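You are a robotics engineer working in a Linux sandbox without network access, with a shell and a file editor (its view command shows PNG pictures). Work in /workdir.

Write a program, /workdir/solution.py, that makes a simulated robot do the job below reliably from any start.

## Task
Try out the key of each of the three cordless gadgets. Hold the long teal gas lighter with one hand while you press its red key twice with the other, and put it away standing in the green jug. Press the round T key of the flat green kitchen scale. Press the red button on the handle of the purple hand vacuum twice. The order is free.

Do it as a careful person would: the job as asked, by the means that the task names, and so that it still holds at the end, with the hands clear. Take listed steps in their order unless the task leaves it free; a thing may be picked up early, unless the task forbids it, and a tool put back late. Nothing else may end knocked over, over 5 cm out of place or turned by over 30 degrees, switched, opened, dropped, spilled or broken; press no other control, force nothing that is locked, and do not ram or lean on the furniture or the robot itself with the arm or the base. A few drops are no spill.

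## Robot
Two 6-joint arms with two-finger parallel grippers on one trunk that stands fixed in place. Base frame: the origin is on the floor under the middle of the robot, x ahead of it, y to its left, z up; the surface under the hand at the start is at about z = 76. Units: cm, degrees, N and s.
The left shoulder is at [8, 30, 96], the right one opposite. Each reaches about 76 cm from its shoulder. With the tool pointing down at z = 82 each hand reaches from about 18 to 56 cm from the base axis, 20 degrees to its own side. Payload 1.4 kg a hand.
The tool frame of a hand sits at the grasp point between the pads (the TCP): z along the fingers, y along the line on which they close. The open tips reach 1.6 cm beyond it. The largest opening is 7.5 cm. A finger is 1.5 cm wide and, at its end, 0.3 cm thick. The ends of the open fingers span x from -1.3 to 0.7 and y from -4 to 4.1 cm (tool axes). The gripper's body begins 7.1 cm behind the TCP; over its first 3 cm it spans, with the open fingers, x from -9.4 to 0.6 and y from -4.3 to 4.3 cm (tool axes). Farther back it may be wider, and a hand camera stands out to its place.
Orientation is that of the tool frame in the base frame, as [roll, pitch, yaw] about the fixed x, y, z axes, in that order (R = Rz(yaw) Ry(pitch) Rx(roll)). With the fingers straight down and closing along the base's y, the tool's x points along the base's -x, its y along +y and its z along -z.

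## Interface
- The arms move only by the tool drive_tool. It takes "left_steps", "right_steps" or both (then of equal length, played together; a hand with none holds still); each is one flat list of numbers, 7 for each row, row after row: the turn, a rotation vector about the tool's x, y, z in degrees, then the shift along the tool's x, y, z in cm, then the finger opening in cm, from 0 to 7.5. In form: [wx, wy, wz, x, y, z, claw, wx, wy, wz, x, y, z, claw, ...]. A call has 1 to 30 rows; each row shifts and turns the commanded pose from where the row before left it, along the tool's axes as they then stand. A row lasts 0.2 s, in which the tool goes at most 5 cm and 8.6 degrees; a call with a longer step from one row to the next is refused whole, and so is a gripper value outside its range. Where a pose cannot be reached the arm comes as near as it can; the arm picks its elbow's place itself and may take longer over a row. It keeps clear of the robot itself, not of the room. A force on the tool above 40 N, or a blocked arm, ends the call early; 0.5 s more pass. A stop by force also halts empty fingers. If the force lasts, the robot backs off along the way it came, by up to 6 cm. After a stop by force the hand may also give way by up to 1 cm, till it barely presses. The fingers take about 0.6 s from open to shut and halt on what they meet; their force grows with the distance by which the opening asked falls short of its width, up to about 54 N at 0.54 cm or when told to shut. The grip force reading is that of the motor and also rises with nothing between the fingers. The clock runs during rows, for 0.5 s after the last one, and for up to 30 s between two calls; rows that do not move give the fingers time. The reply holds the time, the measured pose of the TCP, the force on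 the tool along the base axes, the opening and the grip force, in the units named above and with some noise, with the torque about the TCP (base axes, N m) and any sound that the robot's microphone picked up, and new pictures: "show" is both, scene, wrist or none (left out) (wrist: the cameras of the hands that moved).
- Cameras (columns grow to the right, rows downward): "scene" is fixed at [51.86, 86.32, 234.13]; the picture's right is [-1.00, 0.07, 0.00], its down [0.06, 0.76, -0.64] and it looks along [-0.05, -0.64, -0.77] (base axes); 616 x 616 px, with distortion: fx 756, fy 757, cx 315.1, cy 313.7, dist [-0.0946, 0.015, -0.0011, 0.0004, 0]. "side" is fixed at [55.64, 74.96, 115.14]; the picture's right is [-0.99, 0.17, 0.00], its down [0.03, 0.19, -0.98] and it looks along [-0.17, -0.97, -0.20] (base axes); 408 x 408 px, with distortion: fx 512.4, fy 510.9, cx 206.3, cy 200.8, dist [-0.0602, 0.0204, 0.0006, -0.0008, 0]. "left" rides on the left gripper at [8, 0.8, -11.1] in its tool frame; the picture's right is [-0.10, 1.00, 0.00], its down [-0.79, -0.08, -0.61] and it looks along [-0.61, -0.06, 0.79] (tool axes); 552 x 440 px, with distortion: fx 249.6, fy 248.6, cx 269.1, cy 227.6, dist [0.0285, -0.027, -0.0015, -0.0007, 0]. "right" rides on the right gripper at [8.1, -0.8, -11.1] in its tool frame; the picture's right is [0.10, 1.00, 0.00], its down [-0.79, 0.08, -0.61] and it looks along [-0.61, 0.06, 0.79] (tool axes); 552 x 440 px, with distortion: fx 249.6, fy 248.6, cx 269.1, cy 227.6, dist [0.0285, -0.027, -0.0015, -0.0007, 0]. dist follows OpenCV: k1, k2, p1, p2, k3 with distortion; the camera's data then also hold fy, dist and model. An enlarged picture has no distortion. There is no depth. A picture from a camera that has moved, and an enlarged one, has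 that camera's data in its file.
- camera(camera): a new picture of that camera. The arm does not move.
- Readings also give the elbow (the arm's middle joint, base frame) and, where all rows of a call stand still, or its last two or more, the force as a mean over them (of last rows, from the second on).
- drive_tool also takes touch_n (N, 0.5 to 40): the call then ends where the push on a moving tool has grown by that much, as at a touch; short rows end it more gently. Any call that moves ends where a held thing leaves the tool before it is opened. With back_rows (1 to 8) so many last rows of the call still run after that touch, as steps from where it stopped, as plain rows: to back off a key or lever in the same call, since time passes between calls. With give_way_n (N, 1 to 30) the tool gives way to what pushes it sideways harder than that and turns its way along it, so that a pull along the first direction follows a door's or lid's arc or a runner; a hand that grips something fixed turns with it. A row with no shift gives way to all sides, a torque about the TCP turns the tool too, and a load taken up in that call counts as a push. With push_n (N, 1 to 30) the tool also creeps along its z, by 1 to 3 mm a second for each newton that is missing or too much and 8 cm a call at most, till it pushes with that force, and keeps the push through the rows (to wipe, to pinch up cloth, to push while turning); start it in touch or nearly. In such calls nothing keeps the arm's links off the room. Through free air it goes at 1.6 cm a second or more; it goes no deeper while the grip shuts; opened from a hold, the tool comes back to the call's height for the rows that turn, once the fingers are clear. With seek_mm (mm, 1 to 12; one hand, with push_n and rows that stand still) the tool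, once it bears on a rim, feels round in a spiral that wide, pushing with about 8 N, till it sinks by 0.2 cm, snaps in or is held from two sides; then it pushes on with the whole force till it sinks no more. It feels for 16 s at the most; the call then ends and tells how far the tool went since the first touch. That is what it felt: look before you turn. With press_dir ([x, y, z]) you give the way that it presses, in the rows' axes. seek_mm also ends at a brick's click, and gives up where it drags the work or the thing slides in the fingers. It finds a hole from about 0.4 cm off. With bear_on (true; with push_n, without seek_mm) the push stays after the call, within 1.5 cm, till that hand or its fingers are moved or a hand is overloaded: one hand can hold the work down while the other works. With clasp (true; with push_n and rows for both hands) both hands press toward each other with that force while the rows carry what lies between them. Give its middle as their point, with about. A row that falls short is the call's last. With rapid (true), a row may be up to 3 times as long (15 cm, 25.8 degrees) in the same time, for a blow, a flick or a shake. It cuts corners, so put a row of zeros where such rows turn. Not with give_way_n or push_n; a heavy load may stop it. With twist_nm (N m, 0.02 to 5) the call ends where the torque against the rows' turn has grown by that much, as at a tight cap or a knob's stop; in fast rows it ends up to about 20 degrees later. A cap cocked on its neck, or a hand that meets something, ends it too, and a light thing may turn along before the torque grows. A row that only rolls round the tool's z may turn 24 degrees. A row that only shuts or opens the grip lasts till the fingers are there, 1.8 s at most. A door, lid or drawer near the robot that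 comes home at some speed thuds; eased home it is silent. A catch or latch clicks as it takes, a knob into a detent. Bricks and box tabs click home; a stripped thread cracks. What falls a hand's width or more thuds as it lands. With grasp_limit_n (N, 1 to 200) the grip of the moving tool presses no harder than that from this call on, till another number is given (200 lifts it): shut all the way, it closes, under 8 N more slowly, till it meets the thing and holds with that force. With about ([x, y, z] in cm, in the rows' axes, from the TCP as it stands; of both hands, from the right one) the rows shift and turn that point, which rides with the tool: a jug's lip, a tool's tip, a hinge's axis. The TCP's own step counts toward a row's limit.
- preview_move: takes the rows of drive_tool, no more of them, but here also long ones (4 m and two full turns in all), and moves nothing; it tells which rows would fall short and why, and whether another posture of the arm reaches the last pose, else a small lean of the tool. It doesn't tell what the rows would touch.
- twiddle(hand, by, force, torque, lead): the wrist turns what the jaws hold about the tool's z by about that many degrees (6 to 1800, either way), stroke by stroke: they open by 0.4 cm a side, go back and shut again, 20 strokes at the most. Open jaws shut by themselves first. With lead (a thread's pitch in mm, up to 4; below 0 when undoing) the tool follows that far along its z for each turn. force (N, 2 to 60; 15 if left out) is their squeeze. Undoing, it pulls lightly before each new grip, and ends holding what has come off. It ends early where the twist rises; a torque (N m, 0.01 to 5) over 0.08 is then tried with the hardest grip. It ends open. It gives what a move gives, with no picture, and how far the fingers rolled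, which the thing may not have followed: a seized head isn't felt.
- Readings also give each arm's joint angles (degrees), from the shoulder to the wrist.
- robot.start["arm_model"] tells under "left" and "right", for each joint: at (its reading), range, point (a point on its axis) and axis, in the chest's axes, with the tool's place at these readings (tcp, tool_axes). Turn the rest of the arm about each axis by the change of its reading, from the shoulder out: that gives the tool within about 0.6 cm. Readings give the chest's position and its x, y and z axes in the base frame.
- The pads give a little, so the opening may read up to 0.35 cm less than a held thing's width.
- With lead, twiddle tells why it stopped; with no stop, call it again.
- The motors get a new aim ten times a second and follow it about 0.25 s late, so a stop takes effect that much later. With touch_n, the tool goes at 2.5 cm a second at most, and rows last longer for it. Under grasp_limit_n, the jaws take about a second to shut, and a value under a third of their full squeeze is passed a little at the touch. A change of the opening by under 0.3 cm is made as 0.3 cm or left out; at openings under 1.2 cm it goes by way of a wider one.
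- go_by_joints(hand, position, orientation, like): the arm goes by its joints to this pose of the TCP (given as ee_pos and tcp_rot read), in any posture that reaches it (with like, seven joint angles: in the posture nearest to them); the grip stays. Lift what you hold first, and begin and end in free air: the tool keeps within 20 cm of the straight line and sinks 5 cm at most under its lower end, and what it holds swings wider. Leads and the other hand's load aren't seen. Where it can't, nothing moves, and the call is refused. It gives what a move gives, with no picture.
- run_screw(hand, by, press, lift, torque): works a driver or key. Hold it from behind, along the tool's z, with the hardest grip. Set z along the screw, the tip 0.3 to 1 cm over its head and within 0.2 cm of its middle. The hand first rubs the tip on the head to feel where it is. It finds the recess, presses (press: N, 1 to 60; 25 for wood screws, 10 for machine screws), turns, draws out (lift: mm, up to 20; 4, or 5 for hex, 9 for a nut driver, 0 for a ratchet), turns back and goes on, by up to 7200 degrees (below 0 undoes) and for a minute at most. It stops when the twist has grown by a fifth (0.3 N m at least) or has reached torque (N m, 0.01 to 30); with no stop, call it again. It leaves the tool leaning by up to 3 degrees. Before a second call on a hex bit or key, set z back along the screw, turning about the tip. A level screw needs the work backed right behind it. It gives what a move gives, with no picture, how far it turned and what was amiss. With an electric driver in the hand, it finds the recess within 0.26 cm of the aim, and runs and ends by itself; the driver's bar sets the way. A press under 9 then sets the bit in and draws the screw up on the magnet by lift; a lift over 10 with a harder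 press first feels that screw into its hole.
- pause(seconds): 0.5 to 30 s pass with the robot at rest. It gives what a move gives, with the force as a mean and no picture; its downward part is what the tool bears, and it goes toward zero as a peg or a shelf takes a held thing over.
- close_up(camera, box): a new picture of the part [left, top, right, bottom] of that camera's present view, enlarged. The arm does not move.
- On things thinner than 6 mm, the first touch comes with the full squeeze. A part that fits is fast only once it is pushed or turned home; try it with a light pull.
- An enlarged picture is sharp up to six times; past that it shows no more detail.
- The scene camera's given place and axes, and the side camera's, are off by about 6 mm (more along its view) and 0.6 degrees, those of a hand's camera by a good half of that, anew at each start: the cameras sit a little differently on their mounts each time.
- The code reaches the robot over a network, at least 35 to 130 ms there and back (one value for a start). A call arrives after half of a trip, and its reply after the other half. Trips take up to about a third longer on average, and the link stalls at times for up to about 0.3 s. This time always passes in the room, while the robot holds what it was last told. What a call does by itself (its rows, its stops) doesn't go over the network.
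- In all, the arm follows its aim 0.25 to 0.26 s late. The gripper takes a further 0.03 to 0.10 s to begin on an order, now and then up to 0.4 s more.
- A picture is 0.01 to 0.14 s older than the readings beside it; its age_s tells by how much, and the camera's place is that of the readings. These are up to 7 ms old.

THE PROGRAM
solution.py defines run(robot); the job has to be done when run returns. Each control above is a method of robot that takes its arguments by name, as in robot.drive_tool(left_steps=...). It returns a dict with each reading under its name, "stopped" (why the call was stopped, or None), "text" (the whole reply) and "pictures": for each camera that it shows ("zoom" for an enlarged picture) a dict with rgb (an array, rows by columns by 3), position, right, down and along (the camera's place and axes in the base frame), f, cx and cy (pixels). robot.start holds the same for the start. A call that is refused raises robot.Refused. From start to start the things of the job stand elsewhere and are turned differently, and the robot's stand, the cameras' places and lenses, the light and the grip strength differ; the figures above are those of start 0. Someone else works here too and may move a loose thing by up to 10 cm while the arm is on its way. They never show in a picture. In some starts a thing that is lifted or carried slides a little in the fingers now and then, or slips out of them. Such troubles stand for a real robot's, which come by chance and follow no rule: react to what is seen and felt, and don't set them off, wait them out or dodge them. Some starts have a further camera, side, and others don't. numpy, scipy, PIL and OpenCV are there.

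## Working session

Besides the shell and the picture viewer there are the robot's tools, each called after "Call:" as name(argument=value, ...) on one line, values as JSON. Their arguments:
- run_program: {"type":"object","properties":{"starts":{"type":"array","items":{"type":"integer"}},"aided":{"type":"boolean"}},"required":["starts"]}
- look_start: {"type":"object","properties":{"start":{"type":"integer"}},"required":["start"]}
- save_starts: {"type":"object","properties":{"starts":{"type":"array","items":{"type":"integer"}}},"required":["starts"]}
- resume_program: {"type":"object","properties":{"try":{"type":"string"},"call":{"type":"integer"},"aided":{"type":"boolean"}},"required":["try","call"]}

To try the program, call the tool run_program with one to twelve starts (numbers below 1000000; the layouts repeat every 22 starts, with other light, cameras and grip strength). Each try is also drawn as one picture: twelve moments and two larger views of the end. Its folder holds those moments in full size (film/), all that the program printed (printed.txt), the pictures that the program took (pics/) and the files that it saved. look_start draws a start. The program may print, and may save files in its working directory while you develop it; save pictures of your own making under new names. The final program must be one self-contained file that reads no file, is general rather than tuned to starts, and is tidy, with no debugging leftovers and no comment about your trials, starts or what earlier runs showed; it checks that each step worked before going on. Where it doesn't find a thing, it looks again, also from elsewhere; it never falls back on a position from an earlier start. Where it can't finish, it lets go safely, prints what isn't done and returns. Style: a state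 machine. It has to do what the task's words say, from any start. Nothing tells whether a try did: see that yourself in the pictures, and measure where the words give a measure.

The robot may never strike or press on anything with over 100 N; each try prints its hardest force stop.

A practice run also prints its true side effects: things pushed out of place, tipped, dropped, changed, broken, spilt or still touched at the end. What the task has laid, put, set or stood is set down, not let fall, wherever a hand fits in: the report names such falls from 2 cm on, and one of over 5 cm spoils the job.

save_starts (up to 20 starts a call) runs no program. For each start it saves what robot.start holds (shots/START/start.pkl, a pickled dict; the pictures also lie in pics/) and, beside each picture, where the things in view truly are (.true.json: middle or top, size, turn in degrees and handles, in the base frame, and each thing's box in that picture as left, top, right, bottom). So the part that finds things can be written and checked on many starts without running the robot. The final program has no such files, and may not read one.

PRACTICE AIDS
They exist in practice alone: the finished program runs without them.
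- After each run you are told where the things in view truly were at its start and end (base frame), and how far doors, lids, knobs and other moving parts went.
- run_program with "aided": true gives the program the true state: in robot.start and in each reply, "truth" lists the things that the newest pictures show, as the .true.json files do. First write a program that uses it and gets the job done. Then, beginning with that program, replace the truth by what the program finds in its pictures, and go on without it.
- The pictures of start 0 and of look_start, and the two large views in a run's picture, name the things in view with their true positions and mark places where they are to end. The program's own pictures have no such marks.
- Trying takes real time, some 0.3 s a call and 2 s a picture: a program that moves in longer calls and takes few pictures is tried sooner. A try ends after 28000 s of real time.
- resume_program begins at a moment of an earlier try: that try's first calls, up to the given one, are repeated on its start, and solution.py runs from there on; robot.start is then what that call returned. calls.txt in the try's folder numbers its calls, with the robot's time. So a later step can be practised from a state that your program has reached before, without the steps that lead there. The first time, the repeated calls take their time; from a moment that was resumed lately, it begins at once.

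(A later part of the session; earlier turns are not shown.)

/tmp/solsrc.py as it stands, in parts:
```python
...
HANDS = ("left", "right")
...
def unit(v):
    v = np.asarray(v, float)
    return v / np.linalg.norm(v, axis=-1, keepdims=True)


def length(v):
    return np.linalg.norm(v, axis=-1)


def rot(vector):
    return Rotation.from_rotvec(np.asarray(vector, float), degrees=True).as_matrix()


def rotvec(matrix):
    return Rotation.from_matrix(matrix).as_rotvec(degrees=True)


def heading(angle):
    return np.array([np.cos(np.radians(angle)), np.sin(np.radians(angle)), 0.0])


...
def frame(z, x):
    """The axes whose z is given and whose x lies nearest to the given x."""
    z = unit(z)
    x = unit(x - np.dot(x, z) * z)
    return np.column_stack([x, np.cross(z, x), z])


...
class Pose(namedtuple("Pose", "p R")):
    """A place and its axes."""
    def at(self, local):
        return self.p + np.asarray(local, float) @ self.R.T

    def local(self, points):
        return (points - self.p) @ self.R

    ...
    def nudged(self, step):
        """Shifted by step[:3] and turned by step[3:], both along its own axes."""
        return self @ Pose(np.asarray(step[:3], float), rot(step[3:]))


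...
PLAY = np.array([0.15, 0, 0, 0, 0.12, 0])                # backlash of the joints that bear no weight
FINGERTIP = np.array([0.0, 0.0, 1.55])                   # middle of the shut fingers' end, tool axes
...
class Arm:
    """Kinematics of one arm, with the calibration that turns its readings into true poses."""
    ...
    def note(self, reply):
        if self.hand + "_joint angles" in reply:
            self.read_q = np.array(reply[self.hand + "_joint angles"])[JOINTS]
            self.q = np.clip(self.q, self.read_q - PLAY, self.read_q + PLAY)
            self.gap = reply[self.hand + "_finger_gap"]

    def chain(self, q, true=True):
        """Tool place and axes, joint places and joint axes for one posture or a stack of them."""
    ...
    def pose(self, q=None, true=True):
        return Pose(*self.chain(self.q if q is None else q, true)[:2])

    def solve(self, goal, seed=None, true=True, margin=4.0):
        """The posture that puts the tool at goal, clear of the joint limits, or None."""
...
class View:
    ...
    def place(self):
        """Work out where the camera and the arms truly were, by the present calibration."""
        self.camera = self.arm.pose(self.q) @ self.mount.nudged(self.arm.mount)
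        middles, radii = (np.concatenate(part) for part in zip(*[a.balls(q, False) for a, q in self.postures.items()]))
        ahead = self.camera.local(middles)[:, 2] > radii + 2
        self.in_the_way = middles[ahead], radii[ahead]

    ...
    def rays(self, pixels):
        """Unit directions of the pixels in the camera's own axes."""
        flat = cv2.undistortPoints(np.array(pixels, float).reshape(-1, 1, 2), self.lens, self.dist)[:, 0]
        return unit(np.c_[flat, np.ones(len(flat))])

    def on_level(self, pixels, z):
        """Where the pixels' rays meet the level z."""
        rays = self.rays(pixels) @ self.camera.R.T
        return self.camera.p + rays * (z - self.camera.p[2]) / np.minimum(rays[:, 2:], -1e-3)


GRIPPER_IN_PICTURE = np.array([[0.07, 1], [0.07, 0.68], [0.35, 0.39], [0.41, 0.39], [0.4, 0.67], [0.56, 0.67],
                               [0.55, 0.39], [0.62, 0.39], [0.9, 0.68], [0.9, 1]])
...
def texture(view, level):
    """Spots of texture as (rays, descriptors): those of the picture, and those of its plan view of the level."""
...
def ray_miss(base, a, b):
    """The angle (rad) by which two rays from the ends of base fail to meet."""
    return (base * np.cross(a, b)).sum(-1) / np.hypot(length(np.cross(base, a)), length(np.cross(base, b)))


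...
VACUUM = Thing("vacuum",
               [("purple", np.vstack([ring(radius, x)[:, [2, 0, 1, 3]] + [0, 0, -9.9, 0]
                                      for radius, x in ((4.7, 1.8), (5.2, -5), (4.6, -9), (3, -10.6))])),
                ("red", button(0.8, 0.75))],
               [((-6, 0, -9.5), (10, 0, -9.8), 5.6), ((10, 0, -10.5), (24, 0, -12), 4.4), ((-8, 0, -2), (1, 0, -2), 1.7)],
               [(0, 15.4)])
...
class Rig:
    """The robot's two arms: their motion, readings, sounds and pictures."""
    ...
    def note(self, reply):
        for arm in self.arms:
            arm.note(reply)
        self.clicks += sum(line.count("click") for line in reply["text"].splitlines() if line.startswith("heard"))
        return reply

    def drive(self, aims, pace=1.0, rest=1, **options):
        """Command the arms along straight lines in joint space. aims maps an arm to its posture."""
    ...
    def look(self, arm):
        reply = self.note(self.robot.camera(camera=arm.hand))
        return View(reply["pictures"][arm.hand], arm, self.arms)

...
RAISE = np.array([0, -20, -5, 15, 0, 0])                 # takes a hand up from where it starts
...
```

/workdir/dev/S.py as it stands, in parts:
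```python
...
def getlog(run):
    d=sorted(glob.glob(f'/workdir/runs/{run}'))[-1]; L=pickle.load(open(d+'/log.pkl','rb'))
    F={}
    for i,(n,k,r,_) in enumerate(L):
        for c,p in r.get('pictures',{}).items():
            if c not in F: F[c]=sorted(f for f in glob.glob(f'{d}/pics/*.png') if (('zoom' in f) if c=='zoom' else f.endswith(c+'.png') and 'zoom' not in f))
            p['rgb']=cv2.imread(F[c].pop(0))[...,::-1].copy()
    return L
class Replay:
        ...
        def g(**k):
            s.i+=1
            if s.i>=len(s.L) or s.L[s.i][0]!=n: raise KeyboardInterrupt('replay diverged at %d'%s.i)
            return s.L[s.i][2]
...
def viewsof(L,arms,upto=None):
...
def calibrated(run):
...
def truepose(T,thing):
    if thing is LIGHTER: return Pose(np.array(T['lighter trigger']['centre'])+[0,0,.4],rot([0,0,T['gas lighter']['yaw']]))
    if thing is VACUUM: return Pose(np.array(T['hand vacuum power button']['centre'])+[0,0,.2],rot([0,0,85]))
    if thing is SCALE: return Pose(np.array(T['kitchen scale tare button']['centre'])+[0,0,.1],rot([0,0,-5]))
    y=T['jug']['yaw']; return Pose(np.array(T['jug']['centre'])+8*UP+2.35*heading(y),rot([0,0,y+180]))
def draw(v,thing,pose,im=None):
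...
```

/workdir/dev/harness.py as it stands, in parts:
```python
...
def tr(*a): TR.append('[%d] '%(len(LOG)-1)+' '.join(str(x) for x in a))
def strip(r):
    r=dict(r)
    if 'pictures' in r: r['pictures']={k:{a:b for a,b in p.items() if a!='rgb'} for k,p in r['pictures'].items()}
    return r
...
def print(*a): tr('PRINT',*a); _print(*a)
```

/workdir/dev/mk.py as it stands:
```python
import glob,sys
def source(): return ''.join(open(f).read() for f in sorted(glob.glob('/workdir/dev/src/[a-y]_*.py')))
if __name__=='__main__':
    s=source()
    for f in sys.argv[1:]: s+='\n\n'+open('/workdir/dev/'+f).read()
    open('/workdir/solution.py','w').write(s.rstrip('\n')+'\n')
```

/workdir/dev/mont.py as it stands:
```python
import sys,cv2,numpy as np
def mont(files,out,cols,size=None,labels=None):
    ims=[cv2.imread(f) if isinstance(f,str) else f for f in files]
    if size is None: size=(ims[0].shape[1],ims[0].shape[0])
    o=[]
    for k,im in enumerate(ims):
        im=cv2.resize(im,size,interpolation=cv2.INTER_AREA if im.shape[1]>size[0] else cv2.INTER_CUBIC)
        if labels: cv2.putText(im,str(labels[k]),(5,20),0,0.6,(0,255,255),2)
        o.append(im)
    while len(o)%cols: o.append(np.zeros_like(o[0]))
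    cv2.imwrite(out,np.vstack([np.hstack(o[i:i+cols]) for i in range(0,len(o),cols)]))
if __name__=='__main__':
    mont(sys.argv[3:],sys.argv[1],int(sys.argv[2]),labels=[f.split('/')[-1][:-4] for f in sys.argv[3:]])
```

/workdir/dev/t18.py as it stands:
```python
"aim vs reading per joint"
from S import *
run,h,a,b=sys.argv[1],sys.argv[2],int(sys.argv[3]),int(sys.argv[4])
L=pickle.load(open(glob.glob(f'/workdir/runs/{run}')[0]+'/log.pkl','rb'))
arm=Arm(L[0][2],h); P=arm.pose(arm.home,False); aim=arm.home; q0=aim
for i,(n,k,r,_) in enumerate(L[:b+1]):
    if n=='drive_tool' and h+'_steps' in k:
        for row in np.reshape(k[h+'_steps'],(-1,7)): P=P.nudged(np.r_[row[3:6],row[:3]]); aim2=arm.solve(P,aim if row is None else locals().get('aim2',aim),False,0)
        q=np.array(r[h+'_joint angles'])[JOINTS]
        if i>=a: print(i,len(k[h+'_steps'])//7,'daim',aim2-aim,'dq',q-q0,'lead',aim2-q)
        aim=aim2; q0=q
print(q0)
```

View /workdir/dev/m1.png

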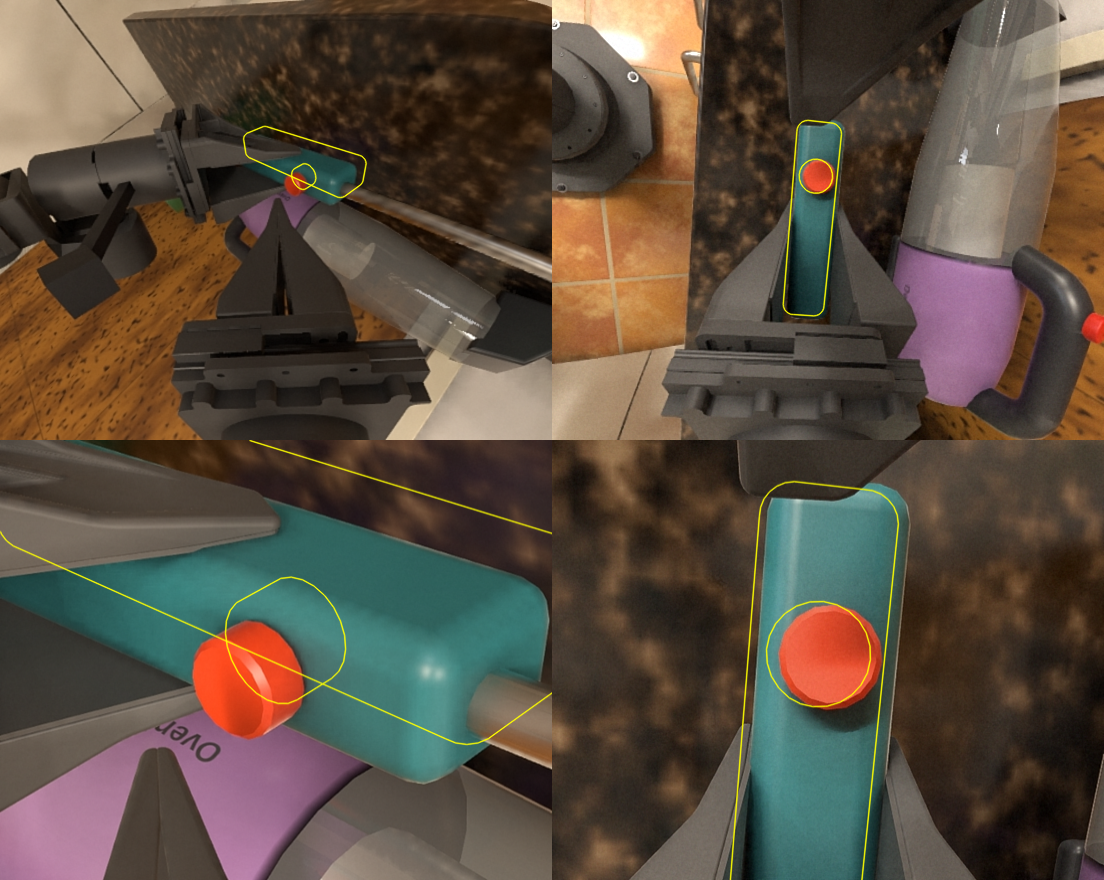

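```bash
cd /workdir/dev; cat >> S.py <<'E'
def truthat(L,i):
    T={}
    for l in L[:i+1]:
        t=l[2].get('truth') or []
        for x in (t['things'] if isinstance(t,dict) else t): T[x['name']]=x
    return T
def truelighter(T):
    t=T['lighter trigger']; up=-np.array(t['axis']); g=T['gas lighter']; x=np.array(g['centre'])-t['centre']; x=x-(x@up)*up
    return Pose(np.array(t['centre'])+(.4+t['now'])*up,frame(up,x if abs(up[2])<.5 else heading(g['yaw'])))
def grid(ims,n=2,f='m1.png',size=(552,440)):
    ims=[cv2.resize(i,size) for i in ims]; ims+=[ims[0]*0]*(-len(ims)%n)
    cv2.imwrite('/workdir/dev/'+f,np.vstack([np.hstack(ims[k:k+n]) for k in range(0,len(ims),n)]))
E
cat > t17.py <<'E'
from S import *
L,arms,V,z=calibrated('008_start17')
ims=[]
for i in (24,25,44,45):
    T=truthat(L,i); print(T['hand vacuum power button'],V[i].q,V[i].mount.p,rotvec(V[i].mount.R),[ (c,p.get('age_s')) for c,p in L[i][2]['pictures'].items()]); ims.append(draw(V[i],VACUUM,truepose(T,VACUUM)))
print(V[107].q,V[108].q)
grid(ims)
E
python3 t17.py
```

```text
{'name': 'hand vacuum power button', 'centre': [61.3, -23.0, 91.2], 'handles': [[61.3, -23.0, 91.4]], 'moves': 'slides', 'axis': [0.0, -0.02, -1.0], 'now': -0.0, 'shut_open': [0.0, 0.2]} [  11.15   47.9    40.4    72.4    87.12 -101.  ] [  7.97  -0.85 -11.11] [-30.64 -27.78  81.  ] [('right', 0.119)]
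{'name': 'hand vacuum power button', 'centre': [61.3, -23.0, 91.2], 'handles': [[61.3, -23.0, 91.4]], 'moves': 'slides', 'axis': [0.0, -0.02, -1.0], 'now': -0.0, 'shut_open': [0.0, 0.2]} [  11.15   47.9    40.4    72.4    87.12 -101.  ] [  7.97  -0.84 -11.1 ] [-30.67 -27.76  81.01] [('zoom', 0.112)]
{'name': 'hand vacuum power button', 'centre': [61.3, -23.0, 91.2], 'handles': [[61.3, -23.0, 91.4]], 'moves': 'slides', 'axis': [0.0, -0.02, -1.0], 'now': -0.0, 'shut_open': [0.0, 0.2]} [  10.85   48.6    41.     72.2    87.28 -101.8 ] [  8.02  -0.82 -11.12] [-30.58 -27.91  81.02] [('right', 0.099)]
{'name': 'hand vacuum power button', 'centre': [61.3, -23.0, 91.2], 'handles': [[61.3, -23.0, 91.4]], 'moves': 'slides', 'axis': [0.0, -0.02, -1.0], 'now': -0.0, 'shut_open': [0.0, 0.2]} [  10.85   48.6    41.     72.2    87.28 -101.8 ] [  8.02  -0.82 -11.12] [-30.58 -27.91  81.02] [('zoom', 0.102)]
[36.95 42.8  83.2   6.   59.18 39.8 ] [  1.25  24.1  120.4   11.3   63.08  93.9 ]
```

View /workdir/dev/m1.png

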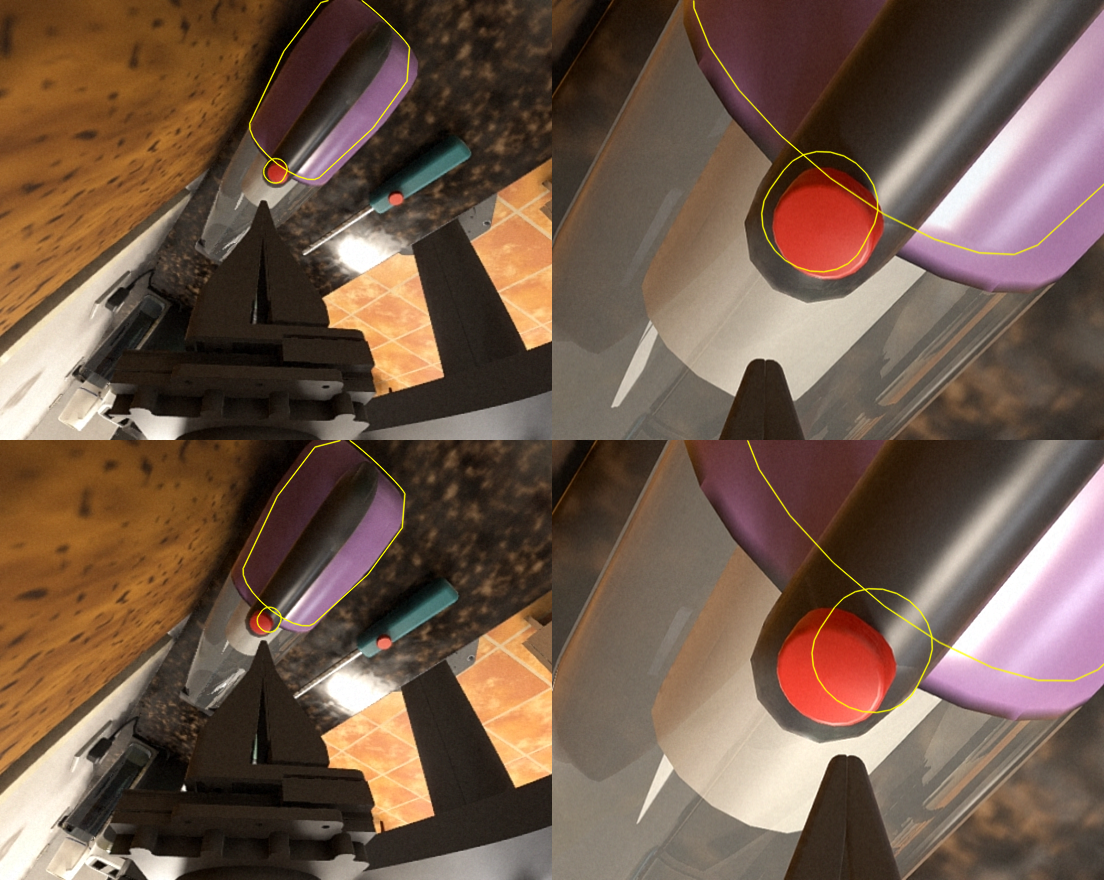

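```bash
cd /workdir/dev; cat > t19.py <<'E'
"per-view true camera pose against the survey's worktop texture + truth keys; as joint deviations"
from S import *
run=sys.argv[1]
L,arms,V,z=calibrated(run)
ids=[i for i in V if V[i].f<400]
sv=[V[i] for i in ids[:12]]; rest=ids[12:]
feat={i:texture(V[i],z) for i in ids}; bf=cv2.BFMatcher()
def turned(v,d): return v.arm.pose(v.q+d)@v.mount.nudged(v.arm.mount)
for i in rest:
    v=V[i]; A=[];B=[];C=[]
    for k in ids[:12]:
        for kind in(0,1):
            if feat[i][kind] is None or feat[k][kind] is None: continue
            (a,ca),(b,cb)=feat[i][kind],feat[k][kind]
            for m,s in bf.knnMatch(ca,cb,k=2):
                if m.distance<.75*s.distance: A.append(a[m.queryIdx]);B.append(V[k].camera.R@b[m.trainIdx]);C.append(V[k].camera.p)
    if len(A)<10: print(i,'few'); continue
    A,B,C=map(np.array,(A,B,C)); P=C+B*((z-C[:,2])/np.minimum(B[:,2],-1e-3))[:,None]
    def res(d,tol):
        c=turned(v,d); e1=250*ray_miss(C-c.p,A@c.R.T,B); e2=250*(unit(c.local(P))-A)[:,:2]
        return np.r_[e1/tol,e2.ravel()/tol/1.5,d/3]
    d=np.zeros(6)
    for tol in(10,5,2,1,.5): d=least_squares(res,d,args=(tol,),loss='cauchy').x
    r=res(d,.5); n=len(A); c=turned(v,d); t0=v.arm.pose(v.q); t1=v.arm.pose(v.q+d)
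    print(i,v.arm.hand[0],'q',v.q.round(),'dev',d,'tip',t1.at(FINGERTIP)-t0.at(FINGERTIP),'n',n,(abs(r[:n])<1.5).sum(),(length(r[n:3*n].reshape(-1,2))<2).sum())
E
python3 t19.py 008_start17
```

```text
24 r q [  11.   48.   40.   72.   87. -101.] dev [ -8.61  -3.23   1.16  -0.19 -11.78  -3.95] tip [ 0.33 -4.13  2.08] n 339 87 77
44 r q [  11.   49.   41.   72.   87. -102.] dev [-16.56 -10.03  10.5   -2.54 -23.14  -9.49] tip [-1.3  -7.57  3.67] n 316 84 49
65 l q [ 41.  31. 103.  30.  89. -87.] dev [-0.26 -0.14  0.4  -0.63  0.15 -0.28] tip [ 0.19  0.16 -0.01] n 700 446 357
85 r q [-22.  31.  57.  62.  90.  -0.] dev [ 0.4  -0.48  0.8  -0.18  0.62  0.58] tip [-0.13  0.24 -0.04] n 823 501 376
87 r q [ 10.  -1. 107.  45.  90.   0.] dev [ 0.2  -0.14  0.27 -0.14  0.31  0.14] tip [-0.07  0.02 -0.06] n 1948 1475 1387
91 r q [-10.  37. 103.  35.  60.  91.] dev [ 2.15 -2.49 -0.06  1.11  3.85  2.99] tip [0.11 0.51 0.78] n 390 135 74
101 r q [-10.  37. 102.  36.  60.  90.] dev [  2.    -9.26  18.19 -22.21   3.29   4.88] tip [-1.12  0.69 -0.79] n 398 87 38
104 r q [  1.  24. 120.  11.  63.  94.] dev [ 0.75 -1.16  0.33  0.2   1.83  0.6 ] tip [-0.01  0.06  0.24] n 593 228 178
107 l q [37. 43. 83.  6. 59. 40.] dev [-0.01  0.34 -0.78  1.68  0.12 -0.52] tip [-0.1   0.16 -0.27] n 843 479 453
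108 r q [  1.  24. 120.  11.  63.  94.] dev [ 0.23 -0.45 -0.41  0.87  0.81  0.13] tip [ 0.07 -0.04  0.21] n 434 159 112
```

```bash
cd /workdir/dev; cat > t20.py <<'E'
from S import *
L,arms,V,z=calibrated(sys.argv[1])
a,b=V[int(sys.argv[2])],V[int(sys.argv[3])]
g=[cv2.cvtColor(v.rgb,cv2.COLOR_RGB2GRAY) for v in(a,b)]
room=cv2.erode(cv2.fillPoly(np.full_like(g[0],255),[np.int32(GRIPPER_IN_PICTURE*a.size)],0),np.ones((25,25)))
p=cv2.goodFeaturesToTrack(g[0],600,.003,6,mask=room); q,st,_=cv2.calcOpticalFlowPyrLK(g[0],g[1],p,None); p2,_,_=cv2.calcOpticalFlowPyrLK(g[1],g[0],q,None)
ok=length((p2-p)[:,0])<.2; p,q=p[ok,0],q[ok,0]
P=a.on_level(p,76); F=a.on_level(p,0); cnt=(P[:,0]>42)&(P[:,0]<56)&(abs(P[:,1]+20)<35); fl=(P[:,0]<38)&(P[:,0]>25)
X=np.where(cnt[:,None],P,F)[cnt|fl]; Q=q[cnt|fl]; print(cnt.sum(),fl.sum())
A,B=a.rays(p)@a.camera.R.T,b.rays(q)
def res(x):
    c=Pose(b.camera.p+x[:3],rot(x[3:])@b.camera.R)
    return np.r_[250*(unit(c.local(X))-b.rays(Q))[:,:2].ravel(),250*ray_miss(c.p-a.camera.p,A,B@c.R.T)]
x=np.zeros(6)
for s in(5,1,.3): x=least_squares(res,x,loss='cauchy',f_scale=s).x
print('camera dev',x,np.median(abs(res(x))))
_,_,pl,ax=b.arm.chain(b.q); J=np.vstack([np.radians(np.cross(ax,b.camera.p-pl)).T,ax.T]); print('joints',np.linalg.solve(J,x),'read diff',b.q-a.q)
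E
python3 t20.py 008_start17 24 44;  python3 t20.py 008_start17 104 108; python3 t18.py 008_start17 left 105 125;  python3 t18.py 008_start17 right 118 125
```

```text
148 31
camera dev [-0.15  0.06 -0.87 -0.45  1.76 -0.07] 0.07727675757289854
joints [0.13 0.43 0.85 0.52 0.15 0.17] read diff [-0.3   0.7   0.6  -0.2   0.16 -0.8 ]
34 44
camera dev [ 0.02 -0.03  0.    0.07  0.    0.1 ] 0.12540000811290866
joints [-0.04  0.1  -0.12  0.08 -0.11 -0.13] read diff [0.  0.  0.1 0.  0.  0. ]
105 19 daim [ 36.12  52.55 -30.16 -59.46 -31.89  37.78] dq [ 35.6  51.1 -29.  -59.3 -31.6  37.7] lead [ 0.32  0.96 -0.96 -0.04 -0.52  0.33]
106 3 daim [ 1.58  3.9  -1.65 -3.33  1.45  1.81] dq [ 1.6  3.9 -1.4 -3.5  0.5  2. ] lead [ 0.3   0.96 -1.21  0.12  0.43  0.15]
111 3 daim [-1.67  3.96 -4.92  0.7  -6.81 -1.37] dq [-1.1  3.9 -5.1  0.3 -5.6 -0.8] lead [-0.28  1.02 -1.03  0.52 -0.78 -0.42]
112 2 daim [ 0.84  1.34 -0.94  0.05 -0.2   0.83] dq [ 0.4  1.5 -1.1  0.2 -0.7  0.3] lead [ 0.16  0.85 -0.87  0.37 -0.27  0.11]
113 2 daim [ 0.09  0.76 -0.18 -1.47  1.13 -0.1 ] dq [ 0.1  0.8 -0.6 -0.6  0.8  0. ] lead [ 0.15  0.81 -0.44 -0.5   0.05  0.01]
114 2 daim [-0.05  0.59  0.78 -0.46 -0.43 -0.15] dq [-0.1  0.5  0.2 -0.8 -0.2 -0.1] lead [ 0.2   0.9   0.14 -0.16 -0.18 -0.05]
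115 2 daim [-0.05  0.12 -0.07  0.73 -0.15 -0.05] dq [0.  0.2 0.1 0.3 0.  0. ] lead [ 0.15  0.82 -0.03  0.28 -0.33 -0.09]
116 2 daim [-0.05 -0.09 -0.15  0.05 -0.15 -0.05] dq [0.  0.  0.  0.2 0.  0. ] lead [ 0.09  0.73 -0.18  0.13 -0.49 -0.14]
117 2 daim [-0.05 -0.1  -0.14 -0.38 -0.15 -0.05] dq [ 0.1  0.   0.  -0.1  0.  -0.2] lead [-0.06  0.63 -0.32 -0.15 -0.64  0.  ]
118 2 daim [-0.06 -0.09 -0.15 -0.05 -0.16  0.15] dq [-0.2  0.  -0.1  0.  -0.4  0.1] lead [ 0.08  0.53 -0.37 -0.19 -0.4   0.05]
119 2 daim [-0.11  0.53 -0.29 -0.41  0.8   0.01] dq [ 0.   0.1  0.  -0.5  0.1  0.1] lead [-0.03  0.96 -0.66 -0.1   0.3  -0.04]
120 3 daim [-0.19  0.53  0.28  0.69  0.99 -0.35] dq [-0.1  0.6 -0.2  0.5  0.8 -0.2] lead [-0.11  0.89 -0.18  0.09  0.49 -0.19]
121 3 daim [-0.24  0.97 -0.58  1.26  1.09 -0.35] dq [-0.1  0.1 -0.3  0.5  0.1 -0.1] lead [-0.25  1.76 -0.46  0.85  1.48 -0.44]
122 3 daim [-0.2   1.1  -0.69  1.36  1.27 -0.35] dq [ 0.   0.4 -0.8  0.7  0.2 -0.1] lead [-0.45  2.46 -0.35  1.51  2.55 -0.69]
123 5 daim [-0.22  1.03 -0.36  1.19  1.37 -0.42] dq [ 0.   0.7 -1.3  1.5 -0.1 -0.1] lead [-0.67  2.79  0.59  1.19  4.02 -1.01]
124 6 daim [ 0.54 -2.52 -1.3  -2.81 -4.94  1.23] dq [ 0.  -0.1 -0.5 -1.  -0.8  0.2] lead [-0.13  0.36 -0.21 -0.62 -0.12  0.02]
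125 3 daim [-0.31 -5.52  5.07 -0.23 -0.35 -0.04] dq [-0.2 -4.2  4.4 -0.7 -0.2  0. ] lead [-0.23 -0.96  0.46 -0.15 -0.27 -0.02]
[35.9 47.3 77.9  6.5 53.3 38.9]
120 3 daim [ 0.09 -0.34 -0.15 -0.1  -1.29 -0.  ] dq [ 0.2 -0.3  0.2 -0.4 -0.2  0.3] lead [ 0.14 -0.83 -0.15 -0.42 -1.35 -0.  ]
121 3 daim [ 0.1  -0.38 -0.17 -0.12 -1.42 -0.  ] dq [ 0.  -0.1  0.  -0.1 -0.1  0.1] lead [ 0.24 -1.11 -0.31 -0.44 -2.67 -0.1 ]
122 3 daim [ 0.11 -0.42 -0.18 -0.13 -1.56 -0.  ] dq [ 0.1  0.   0.  -0.1  0.   0. ] lead [ 0.24 -1.53 -0.5  -0.48 -4.24 -0.11]
123 5 daim [ 0.12 -0.45 -0.2  -0.15 -1.72  0.  ] dq [-0.1 -0.1  0.1 -0.2 -0.1  0.1] lead [ 0.46 -1.88 -0.8  -0.42 -5.86 -0.2 ]
124 6 daim [-0.41  1.59  0.7   0.5   5.99  0.  ] dq [0.  0.2 0.  0.2 0.6 0. ] lead [ 0.06 -0.49 -0.09 -0.12 -0.46 -0.2 ]
[  1.6  23.8 120.6  10.7  63.4  94.4]
```

```bash
cd /workdir/dev; cat > x2.py <<'E'
def _run(robot):
    rig=Rig(robot); a=rig.right
    rig.drive({x:x.home+RAISE for x in rig.arms})
    a.asked_gap=0
    q0=np.array([11.15,44.,40.4,72.4,87.1,-101.]); E=np.eye(6)
    def pic(tag): rig.look(a); tr(tag)
    rig.drive({a:q0+[0,3,-11,9,0,0]}); rig.drive({a:q0},.4); pic('cart'); rig.note(robot.pause(seconds=2)); pic('pause')
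    for j,d in((1,-3),(1,2),(1,-3),(2,-4),(2,3),(2,-4),(3,-5),(3,5),(3,-5),(4,5),(4,-5),(0,3),(0,-3),(5,8),(5,-8)):
        rig.drive({a:q0+d*E[j]},.4); rig.drive({a:q0},.1); pic('j%d from %+d'%(j+1,d))
    rig.drive({a:q0+[0,3,-11,9,0,0]}); rig.drive({a:q0},.4); pic('cart')
E
python3 mk.py harness.py x2.py
cat > t21.py <<'E'
from S import *
run=sys.argv[1]; L=getlog(run); arms=[Arm(L[0][2],h) for h in HANDS]; PLAY[:]=0; V=viewsof(L,arms); arms[1].offset=np.array([0,0,0,4.3,0,0.])
for v in V.values(): v.place()
tags=dict(l.strip().split('] ',1) for l in open(f'/workdir/runs/{run}/trace.txt') if '] ' in l)
a=list(V.values())[0]
for i,b in V.items():
    g=[cv2.cvtColor(v.rgb,cv2.COLOR_RGB2GRAY) for v in(a,b)]
    room=cv2.erode(cv2.fillPoly(np.full_like(g[0],255),[np.int32(GRIPPER_IN_PICTURE*a.size)],0),np.ones((25,25)))
    p=cv2.goodFeaturesToTrack(g[0],600,.003,6,mask=room); q,st,_=cv2.calcOpticalFlowPyrLK(g[0],g[1],p,None); p2,_,_=cv2.calcOpticalFlowPyrLK(g[1],g[0],q,None)
    ok=length((p2-p)[:,0])<.2; p,q=p[ok,0],q[ok,0]
    P=a.on_level(p,76); F=a.on_level(p,0); cnt=(P[:,0]>42)&(P[:,0]<56)&(abs(P[:,1]+20)<35); fl=(P[:,0]<38)&(P[:,0]>25)
    X=np.where(cnt[:,None],P,F)[cnt|fl]; Q=q[cnt|fl]
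    def res(x):
        c=Pose(b.camera.p+x[:3],rot(x[3:])@b.camera.R); return 250*(unit(c.local(X))-b.rays(Q))[:,:2].ravel()
    x=np.zeros(6)
    for s in(5,1,.3): x=least_squares(res,x,loss='cauchy',f_scale=s).x
    tp,_,pl,ax=b.arm.chain(b.q); J=np.vstack([np.radians(np.cross(ax,b.camera.p-pl)).T,ax.T])
    r=L[i-1][2]; tau=-(np.cross(ax,tp-pl)@r['right_contact_force']/100+ax@r['right_wrist_torque'])
    print(i,'%-11s'%tags.get('[%d'%i),'cam',x[[2,4]],'dev',np.linalg.solve(J,x),'dq',(b.q-a.q).round(1),'tau',tau)
E
```

```text
(no output)
```

Call:
run_program(starts=[17], aided=true)

```text
start 17: the program ran to its end; ended at 74 s after 54 calls; force stops 0; side effects: none; picture: runs/009_start17/film.png
truly, at the start (base frame, cm): gas lighter middle [49.0, -18.6, 77.5], turned 80.0 degrees; lighter trigger middle [48.3, -22.5, 79.4], slid to -0.0 (shut 0.0, open 0.4); jug middle [58.1, -52.8, 84.0], turned 70.0 degrees; kitchen scale tare button middle [42.5, 4.5, 77.4], slid to -0.0 (shut 0.0, open 0.2); hand vacuum power button middle [61.3, -23.0, 91.2], slid to -0.0 (shut 0.0, open 0.2); hand vacuum middle [62.0, -15.0, 83.6], turned -95.0 degrees; capsule lid middle [54.0, 38.3, 100.1], turned to -0.0 degrees (shut 0.0, open 100.0); coffee machine middle [60.7, 37.7, 87.6], turned -95.0 degrees; kitchen scale middle [49.0, 7.9, 76.6], turned -95.0 degrees; coffee key middle [63.1, 33.9, 96.5], slid to -0.0 (shut 0.0, open 0.4); water tank middle [70.7, 36.7, 86.7], turned -95.0 degrees; toaster cancel button middle [58.1, 61.1, 79.8], slid to -0.0 (shut 0.0, open 0.2); coffee machine cord middle [71.4, 27.6, 77.4]; sixth sideboard door middle [41.5, -17.4, 46.5], turned to 0.0 degrees (shut 0.0, open 95.0)
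truly, at the end (base frame, cm): gas lighter middle [49.0, -18.6, 77.5], turned 80.0 degrees; lighter trigger middle [48.3, -22.5, 79.4], slid to -0.0 (shut 0.0, open 0.4); jug middle [58.1, -52.8, 84.0], turned 70.0 degrees; kitchen scale tare button middle [42.5, 4.5, 77.4], slid to -0.0 (shut 0.0, open 0.2); hand vacuum power button middle [61.3, -23.0, 91.2], slid to -0.0 (shut 0.0, open 0.2); hand vacuum middle [62.0, -15.0, 83.6], turned -95.0 degrees; capsule lid middle [54.0, 38.3, 100.1], turned to -0.0 degrees (shut 0.0, open 100.0); coffee machine middle [60.7, 37.7, 87.6], turned -95.0 degrees; coffee key middle [63.1, 33.9, 96.5], slid to -0.0 (shut 0.0, open 0.4); kitchen scale middle [49.0, 7.9, 76.6], turned -95.0 degrees
truly, parts that move: lighter trigger slides from 0 (shut) to 4 (open) mm: -0 at the start, -0 to -0 on the way, -0 at the end; kitchen scale tare button slides from 0 (shut) to 2 (open) mm: -0 at the start, -0 to -0 on the way, -0 at the end; hand vacuum power button slides from 0 (shut) to 2 (open) mm: -0 at the start, -0 to -0 on the way, -0 at the end; capsule lid turns from 0 (shut) to 100 (open) degrees: -0 at the start, -0 to -0 on the way, -0 at the end; coffee key slides from 0 (shut) to 4 (open) mm: -0 at the start, -0 to -0 on the way, -0 at the end; toaster cancel button slides from 0 (shut) to 2 (open) mm: -0 at the start, -0 to -0 on the way, -0 at the end; sixth sideboard door turns from 0 (shut) to 95 (open) degrees: 0 at the start, 0 to 0 on the way, 0 at the end
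```

```bash
cd /workdir/dev; python3 t21.py 009_start17
```

```text
4 cart        cam [0. 0.] dev [ 0.  0. -0.  0. -0.  0.] dq [0. 0. 0. 0. 0. 0.] tau [-0.2   1.29  1.4   1.01 -0.03  0.12]
6 pause       cam [-0.43  0.83] dev [-0.02  0.43  0.03  0.39  0.07  0.05] dq [ 0.  -0.1  0.5  0.   0.   0. ] tau [-0.11  1.26  1.95  1.75 -0.07  0.29]
9 j2 from -3  cam [-0.36  0.75] dev [-0.09  0.26  0.11  0.37 -0.17 -0.11] dq [ 0.1 -0.7  0.5 -0.1 -0.1 -0.2] tau [ 0.36 -1.04 -1.98 -1.95 -0.02 -0.33]
12 j2 from +2  cam [-0.45  0.89] dev [ 0.03  0.78 -0.58  0.7   0.02  0.09] dq [ 0.1  0.7 -0.4  0.5 -0.1 -0.2] tau [ 0.18 -0.67 -0.97 -0.84  0.02 -0.13]
15 j2 from -3  cam [-0.4   0.83] dev [ 0.02  0.54 -0.28  0.58 -0.05  0.  ] dq [ 0.1 -0.9  1.1 -0.4 -0.1 -0.3] tau [-0.1   0.67  0.89  0.71 -0.    0.15]
18 j3 from -4  cam [-0.45  0.92] dev [ 0.09  0.93 -0.85  0.87  0.07  0.08] dq [ 0.1  0.   0.3 -0.2 -0.1 -0.3] tau [-0.37  1.08  1.52  1.3   0.03  0.24]
21 j3 from +3  cam [-0.37  0.8 ] dev [ 0.06  0.43 -0.11  0.49  0.03  0.08] dq [ 0.2  0.1 -0.9  0.7  0.  -0.3] tau [ 0.53  0.84  0.72  0.39 -0.18  0.03]
24 j3 from -4  cam [-0.43  0.85] dev [ 0.08  0.6  -0.29  0.56  0.02  0.05] dq [ 0.1  0.3 -0.1  0.3  0.  -0.2] tau [ 0.39 -0.42 -0.53 -0.43 -0.08 -0.08]
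27 j4 from -5  cam [-0.44  0.84] dev [ 0.14  0.67 -0.39  0.57  0.03  0.09] dq [ 0.1  0.2  0.3  0.  -0.1 -0.2] tau [ 0.39 -1.1  -1.35 -1.05 -0.04 -0.21]
30 j4 from +5  cam [-0.39  0.78] dev [ 0.1   0.45 -0.09  0.44  0.07  0.06] dq [ 0.2  0.  -0.3  0.6  0.  -0.2] tau [ 0.67 -0.99 -1.78 -1.73 -0.15 -0.31]
33 j4 from -5  cam [-0.44  0.86] dev [ 0.17  0.68 -0.4   0.6   0.05  0.11] dq [ 0.1  0.2  0.5 -0.4  0.  -0.2] tau [-0.12 -0.06  0.09  0.17  0.01 -0.01]
36 j5 from +5  cam [-0.37  0.84] dev [ 0.08  0.75 -0.69  0.8   0.05  0.05] dq [ 0.1  0.   0.3  0.   0.4 -0.3] tau [ 0.07 -0.17 -0.33 -0.34 -0.03 -0.04]
39 j5 from -5  cam [-0.42  0.78] dev [ 0.12  0.38  0.07  0.33 -0.02  0.05] dq [ 0.2  0.1 -0.4  0.3 -0.3 -0.2] tau [-0.02  0.31  0.49  0.44  0.    0.05]
42 j1 from +3  cam [-0.43  0.93] dev [ 0.3   1.11 -1.23  1.06  0.03  0.11] dq [ 0.4  0.2  0.1  0.1 -0.1 -0.4] tau [-0.44 -0.43 -0.25 -0.04  0.16 -0.02]
45 j1 from -3  cam [-0.39  0.82] dev [-0.01  0.81 -0.75  0.77  0.06  0.09] dq [ 0.   0.   0.3 -0.1 -0.1 -0.2] tau [ 0.37 -1.3  -1.49 -1.13 -0.02 -0.18]
48 j6 from +8  cam [-0.45  0.82] dev [-0.03  0.49 -0.07  0.41 -0.05  0.02] dq [ 0.   0.1  0.5 -0.1 -0.1  0. ] tau [-0.27  0.22  0.05 -0.1   0.06 -0.08]
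51 j6 from -8  cam [-0.43  0.8 ] dev [-0.02  0.55 -0.21  0.47 -0.01  0.03] dq [ 0.1  0.1  0.9 -0.3  0.  -0.6] tau [ 0.23 -1.66 -1.85 -1.32  0.05 -0.25]
54 cart        cam [ 0.62 -1.14] dev [ 0.04  0.14 -1.39  0.09  0.06  0.05] dq [ 0.1  1.2 -0.9  0.7 -0.1 -0.6] tau [-0.27  1.63  2.92  2.84 -0.1   0.55]
```

```bash
cd /workdir/dev; cat > x2.py <<'E'
def _run(robot):
    rig=Rig(robot); a=rig.right
    rig.drive({x:x.home+RAISE for x in rig.arms})
    a.asked_gap=0
    q0=np.array([11.15,44.,40.4,72.4,87.1,-101.]); E=np.eye(6)
    def pic(tag): rig.look(a); tr(tag)
    rig.drive({a:q0}); rig.note(robot.pause(seconds=3)); pic('ref')
    for d,pace in (([0,3,-11,9,0,0],.4),([0,3,-11,9,0,0],.15),([0,-3,0,0,0,0],.4),([0,-20,30,0,0,0],1)):
        rig.drive({a:q0+d},.4); rig.drive({a:q0},pace)
        for k in range(7 if pace==.4 else 4): pic('p%s n%d'%(pace,k)); time.sleep(.12)
        rig.note(robot.pause(seconds=1)); pic('pause')
E
python3 mk.py harness.py x2.py
sed -i "s/r=L\[i-1\]\[2\]; tau=.*/pc=L[i][2]['pictures']['right']/; s/'dev',np.linalg.solve(J,x),'dq',(b.q-a.q).round(1),'tau',tau)/'true dz %.2f read dz %.2f'%(x[2]+b.camera.p[2]-a.camera.p[2],b.camera.p[2]-a.camera.p[2]),'dq',(b.q-a.q).round(1),pc['age_s'],L[i][2].get('time'),L[i][2]['text'][:30].replace(chr(10),' '))/" t21.py
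```

```text
(no output)
```

Call:
run_program(starts=[17], aided=true)

```text
start 17: the program ran to its end; ended at 33 s after 42 calls; force stops 0; side effects: none; picture: runs/010_start17/film.png
truly, at the start (base frame, cm): gas lighter middle [49.0, -18.6, 77.5], turned 80.0 degrees; lighter trigger middle [48.3, -22.5, 79.4], slid to -0.0 (shut 0.0, open 0.4); jug middle [58.1, -52.8, 84.0], turned 70.0 degrees; kitchen scale tare button middle [42.5, 4.5, 77.4], slid to -0.0 (shut 0.0, open 0.2); hand vacuum power button middle [61.3, -23.0, 91.2], slid to -0.0 (shut 0.0, open 0.2); hand vacuum middle [62.0, -15.0, 83.6], turned -95.0 degrees; capsule lid middle [54.0, 38.3, 100.1], turned to -0.0 degrees (shut 0.0, open 100.0); coffee machine middle [60.7, 37.7, 87.6], turned -95.0 degrees; kitchen scale middle [49.0, 7.9, 76.6], turned -95.0 degrees; coffee key middle [63.1, 33.9, 96.5], slid to -0.0 (shut 0.0, open 0.4); water tank middle [70.7, 36.7, 86.7], turned -95.0 degrees; toaster cancel button middle [58.1, 61.1, 79.8], slid to -0.0 (shut 0.0, open 0.2); coffee machine cord middle [71.4, 27.6, 77.4]; sixth sideboard door middle [41.5, -17.4, 46.5], turned to 0.0 degrees (shut 0.0, open 95.0)
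truly, at the end (base frame, cm): gas lighter middle [49.0, -18.6, 77.5], turned 80.0 degrees; lighter trigger middle [48.3, -22.5, 79.4], slid to -0.0 (shut 0.0, open 0.4); jug middle [58.1, -52.8, 84.0], turned 70.0 degrees; kitchen scale tare button middle [42.5, 4.5, 77.4], slid to -0.0 (shut 0.0, open 0.2); hand vacuum power button middle [61.3, -23.0, 91.2], slid to -0.0 (shut 0.0, open 0.2); hand vacuum middle [62.0, -15.0, 83.6], turned -95.0 degrees; capsule lid middle [54.0, 38.3, 100.1], turned to -0.0 degrees (shut 0.0, open 100.0); coffee machine middle [60.7, 37.7, 87.6], turned -95.0 degrees; coffee key middle [63.1, 33.9, 96.5], slid to -0.0 (shut 0.0, open 0.4); kitchen scale middle [49.0, 7.9, 76.6], turned -95.0 degrees
truly, parts that move: lighter trigger slides from 0 (shut) to 4 (open) mm: -0 at the start, -0 to -0 on the way, -0 at the end; kitchen scale tare button slides from 0 (shut) to 2 (open) mm: -0 at the start, -0 to -0 on the way, -0 at the end; hand vacuum power button slides from 0 (shut) to 2 (open) mm: -0 at the start, -0 to -0 on the way, -0 at the end; capsule lid turns from 0 (shut) to 100 (open) degrees: -0 at the start, -0 to -0 on the way, -0 at the end; coffee key slides from 0 (shut) to 4 (open) mm: -0 at the start, -0 to -0 on the way, -0 at the end; toaster cancel button slides from 0 (shut) to 2 (open) mm: -0 at the start, -0 to -0 on the way, -0 at the end; sixth sideboard door turns from 0 (shut) to 95 (open) degrees: 0 at the start, 0 to 0 on the way, 0 at the end
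```

```bash
cd /workdir/dev; python3 t21.py 010_start17 | cut -c1-150; cut -c1-60 ../runs/010_start17/calls.txt | head -30
```

```text
4 ref         cam [0. 0.] true dz 0.00 read dz 0.00 dq [0. 0. 0. 0. 0. 0.] 0.127 None taken
7 p0.4 n0     cam [ 0.16 -0.35] true dz -0.59 read dz -0.75 dq [ 0.1  1.2 -0.8  0.4  0.   0. ] 0.114 None taken
8 p0.4 n1     cam [-0.09  0.11] true dz -1.04 read dz -0.95 dq [ 0.1  1.2 -0.8  0.4  0.   0. ] 0.104 None taken
9 p0.4 n2     cam [-0.1   0.06] true dz -1.05 read dz -0.95 dq [ 0.1  1.2 -0.8  0.4  0.   0. ] 0.106 None taken
10 p0.4 n3     cam [-0.13  0.18] true dz -1.09 read dz -0.95 dq [ 0.1  1.2 -0.8  0.4  0.   0. ] 0.119 None taken
11 p0.4 n4     cam [-0.12  0.13] true dz -1.07 read dz -0.95 dq [ 0.1  1.2 -0.8  0.4  0.   0. ] 0.099 None taken
12 p0.4 n5     cam [-0.11  0.13] true dz -1.06 read dz -0.95 dq [ 0.1  1.2 -0.8  0.4  0.   0. ] 0.102 None taken
13 p0.4 n6     cam [-0.13  0.17] true dz -1.08 read dz -0.95 dq [ 0.1  1.2 -0.8  0.4  0.   0. ] 0.125 None taken
15 pause       cam [-0.12  0.15] true dz -1.07 read dz -0.95 dq [ 0.1  1.1 -0.1  0.4  0.   0. ] 0.097 None taken
18 p0.15 n0    cam [-0.15  0.19] true dz -1.28 read dz -1.13 dq [ 0.1  1.7 -0.8  0.8 -0.1 -0.3] 0.125 None taken
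19 p0.15 n1    cam [-0.15  0.22] true dz -1.28 read dz -1.13 dq [ 0.1  1.7 -0.8  0.8 -0.1 -0.3] 0.105 None taken
20 p0.15 n2    cam [-0.13  0.17] true dz -1.26 read dz -1.13 dq [ 0.1  1.7 -0.8  0.8 -0.1 -0.3] 0.117 None taken
21 p0.15 n3    cam [-0.14  0.17] true dz -1.27 read dz -1.13 dq [ 0.1  1.7 -0.8  0.8 -0.1 -0.3] 0.097 None taken
23 pause       cam [-0.14  0.19] true dz -1.26 read dz -1.12 dq [ 0.1  1.7 -0.8  0.8 -0.1 -0.3] 0.102 None taken
26 p0.4 n0     cam [0.04 0.09] true dz 0.27 read dz 0.23 dq [ 0.1 -0.8  0.8 -0.3 -0.1 -0.3] 0.1 None taken
27 p0.4 n1     cam [0.05 0.04] true dz 0.28 read dz 0.23 dq [ 0.1 -0.8  0.8 -0.3 -0.1 -0.3] 0.112 None taken
28 p0.4 n2     cam [0.03 0.16] true dz 0.27 read dz 0.23 dq [ 0.1 -0.8  0.8 -0.3 -0.1 -0.3] 0.125 None taken
29 p0.4 n3     cam [0.05 0.11] true dz 0.28 read dz 0.23 dq [ 0.1 -0.8  0.8 -0.3 -0.1 -0.3] 0.105 None taken
30 p0.4 n4     cam [0.04 0.06] true dz 0.27 read dz 0.23 dq [ 0.1 -0.8  0.8 -0.3 -0.1 -0.3] 0.108 None taken
31 p0.4 n5     cam [0.04 0.14] true dz 0.27 read dz 0.23 dq [ 0.1 -0.8  0.8 -0.3 -0.1 -0.3] 0.111 None taken
32 p0.4 n6     cam [0.05 0.1 ] true dz 0.28 read dz 0.23 dq [ 0.1 -0.8  0.8 -0.3 -0.1 -0.3] 0.124 None taken
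34 pause       cam [0.04 0.13] true dz 0.26 read dz 0.22 dq [ 0.1 -0.8  0.8 -0.3 -0.1 -0.3] 0.116 None taken
37 p1 n0       cam [-0.25  0.51] true dz -0.73 read dz -0.47 dq [ 0.1 -0.1  1.  -0.3 -0.1 -0.2] 0.107 None taken
38 p1 n1       cam [-0.1   0.25] true dz -0.34 read dz -0.24 dq [ 0.1 -0.1  1.  -0.3 -0.1 -0.2] 0.11 None taken
39 p1 n2       cam [0.03 0.  ] true dz -0.21 read dz -0.24 dq [ 0.1 -0.1  1.  -0.3 -0.1 -0.2] 0.123 None taken
40 p1 n3       cam [ 0.04 -0.  ] true dz -0.20 read dz -0.24 dq [ 0.1 -0.1  1.  -0.3 -0.1 -0.2] 0.126 None taken
42 pause       cam [ 0.05 -0.01] true dz -0.18 read dz -0.23 dq [ 0.1 -0.1  0.6 -0.3 -0.1 -0.2] 0.108 None taken
1 1.8 s drive_tool
2 6.9 s drive_tool
3 10.5 s pause
4 10.5 s camera
5 11.7 s drive_tool
6 12.8 s drive_tool
7 12.9 s camera
8 13.1 s camera
9 13.2 s camera
10 13.4 s camera
11 13.6 s camera
12 13.8 s camera
13 14.0 s camera
14 15.6 s pause
15 15.7 s camera
16 16.9 s drive_tool
17 18.8 s drive_tool
18 18.9 s camera
19 19.0 s camera
20 19.2 s camera
21 19.4 s camera
22 21.1 s pause
23 21.1 s camera
24 22.3 s drive_tool
25 23.4 s drive_tool
26 23.5 s camera
27 23.6 s camera
28 23.8 s camera
29 24.0 s camera
30 24.2 s camera
```

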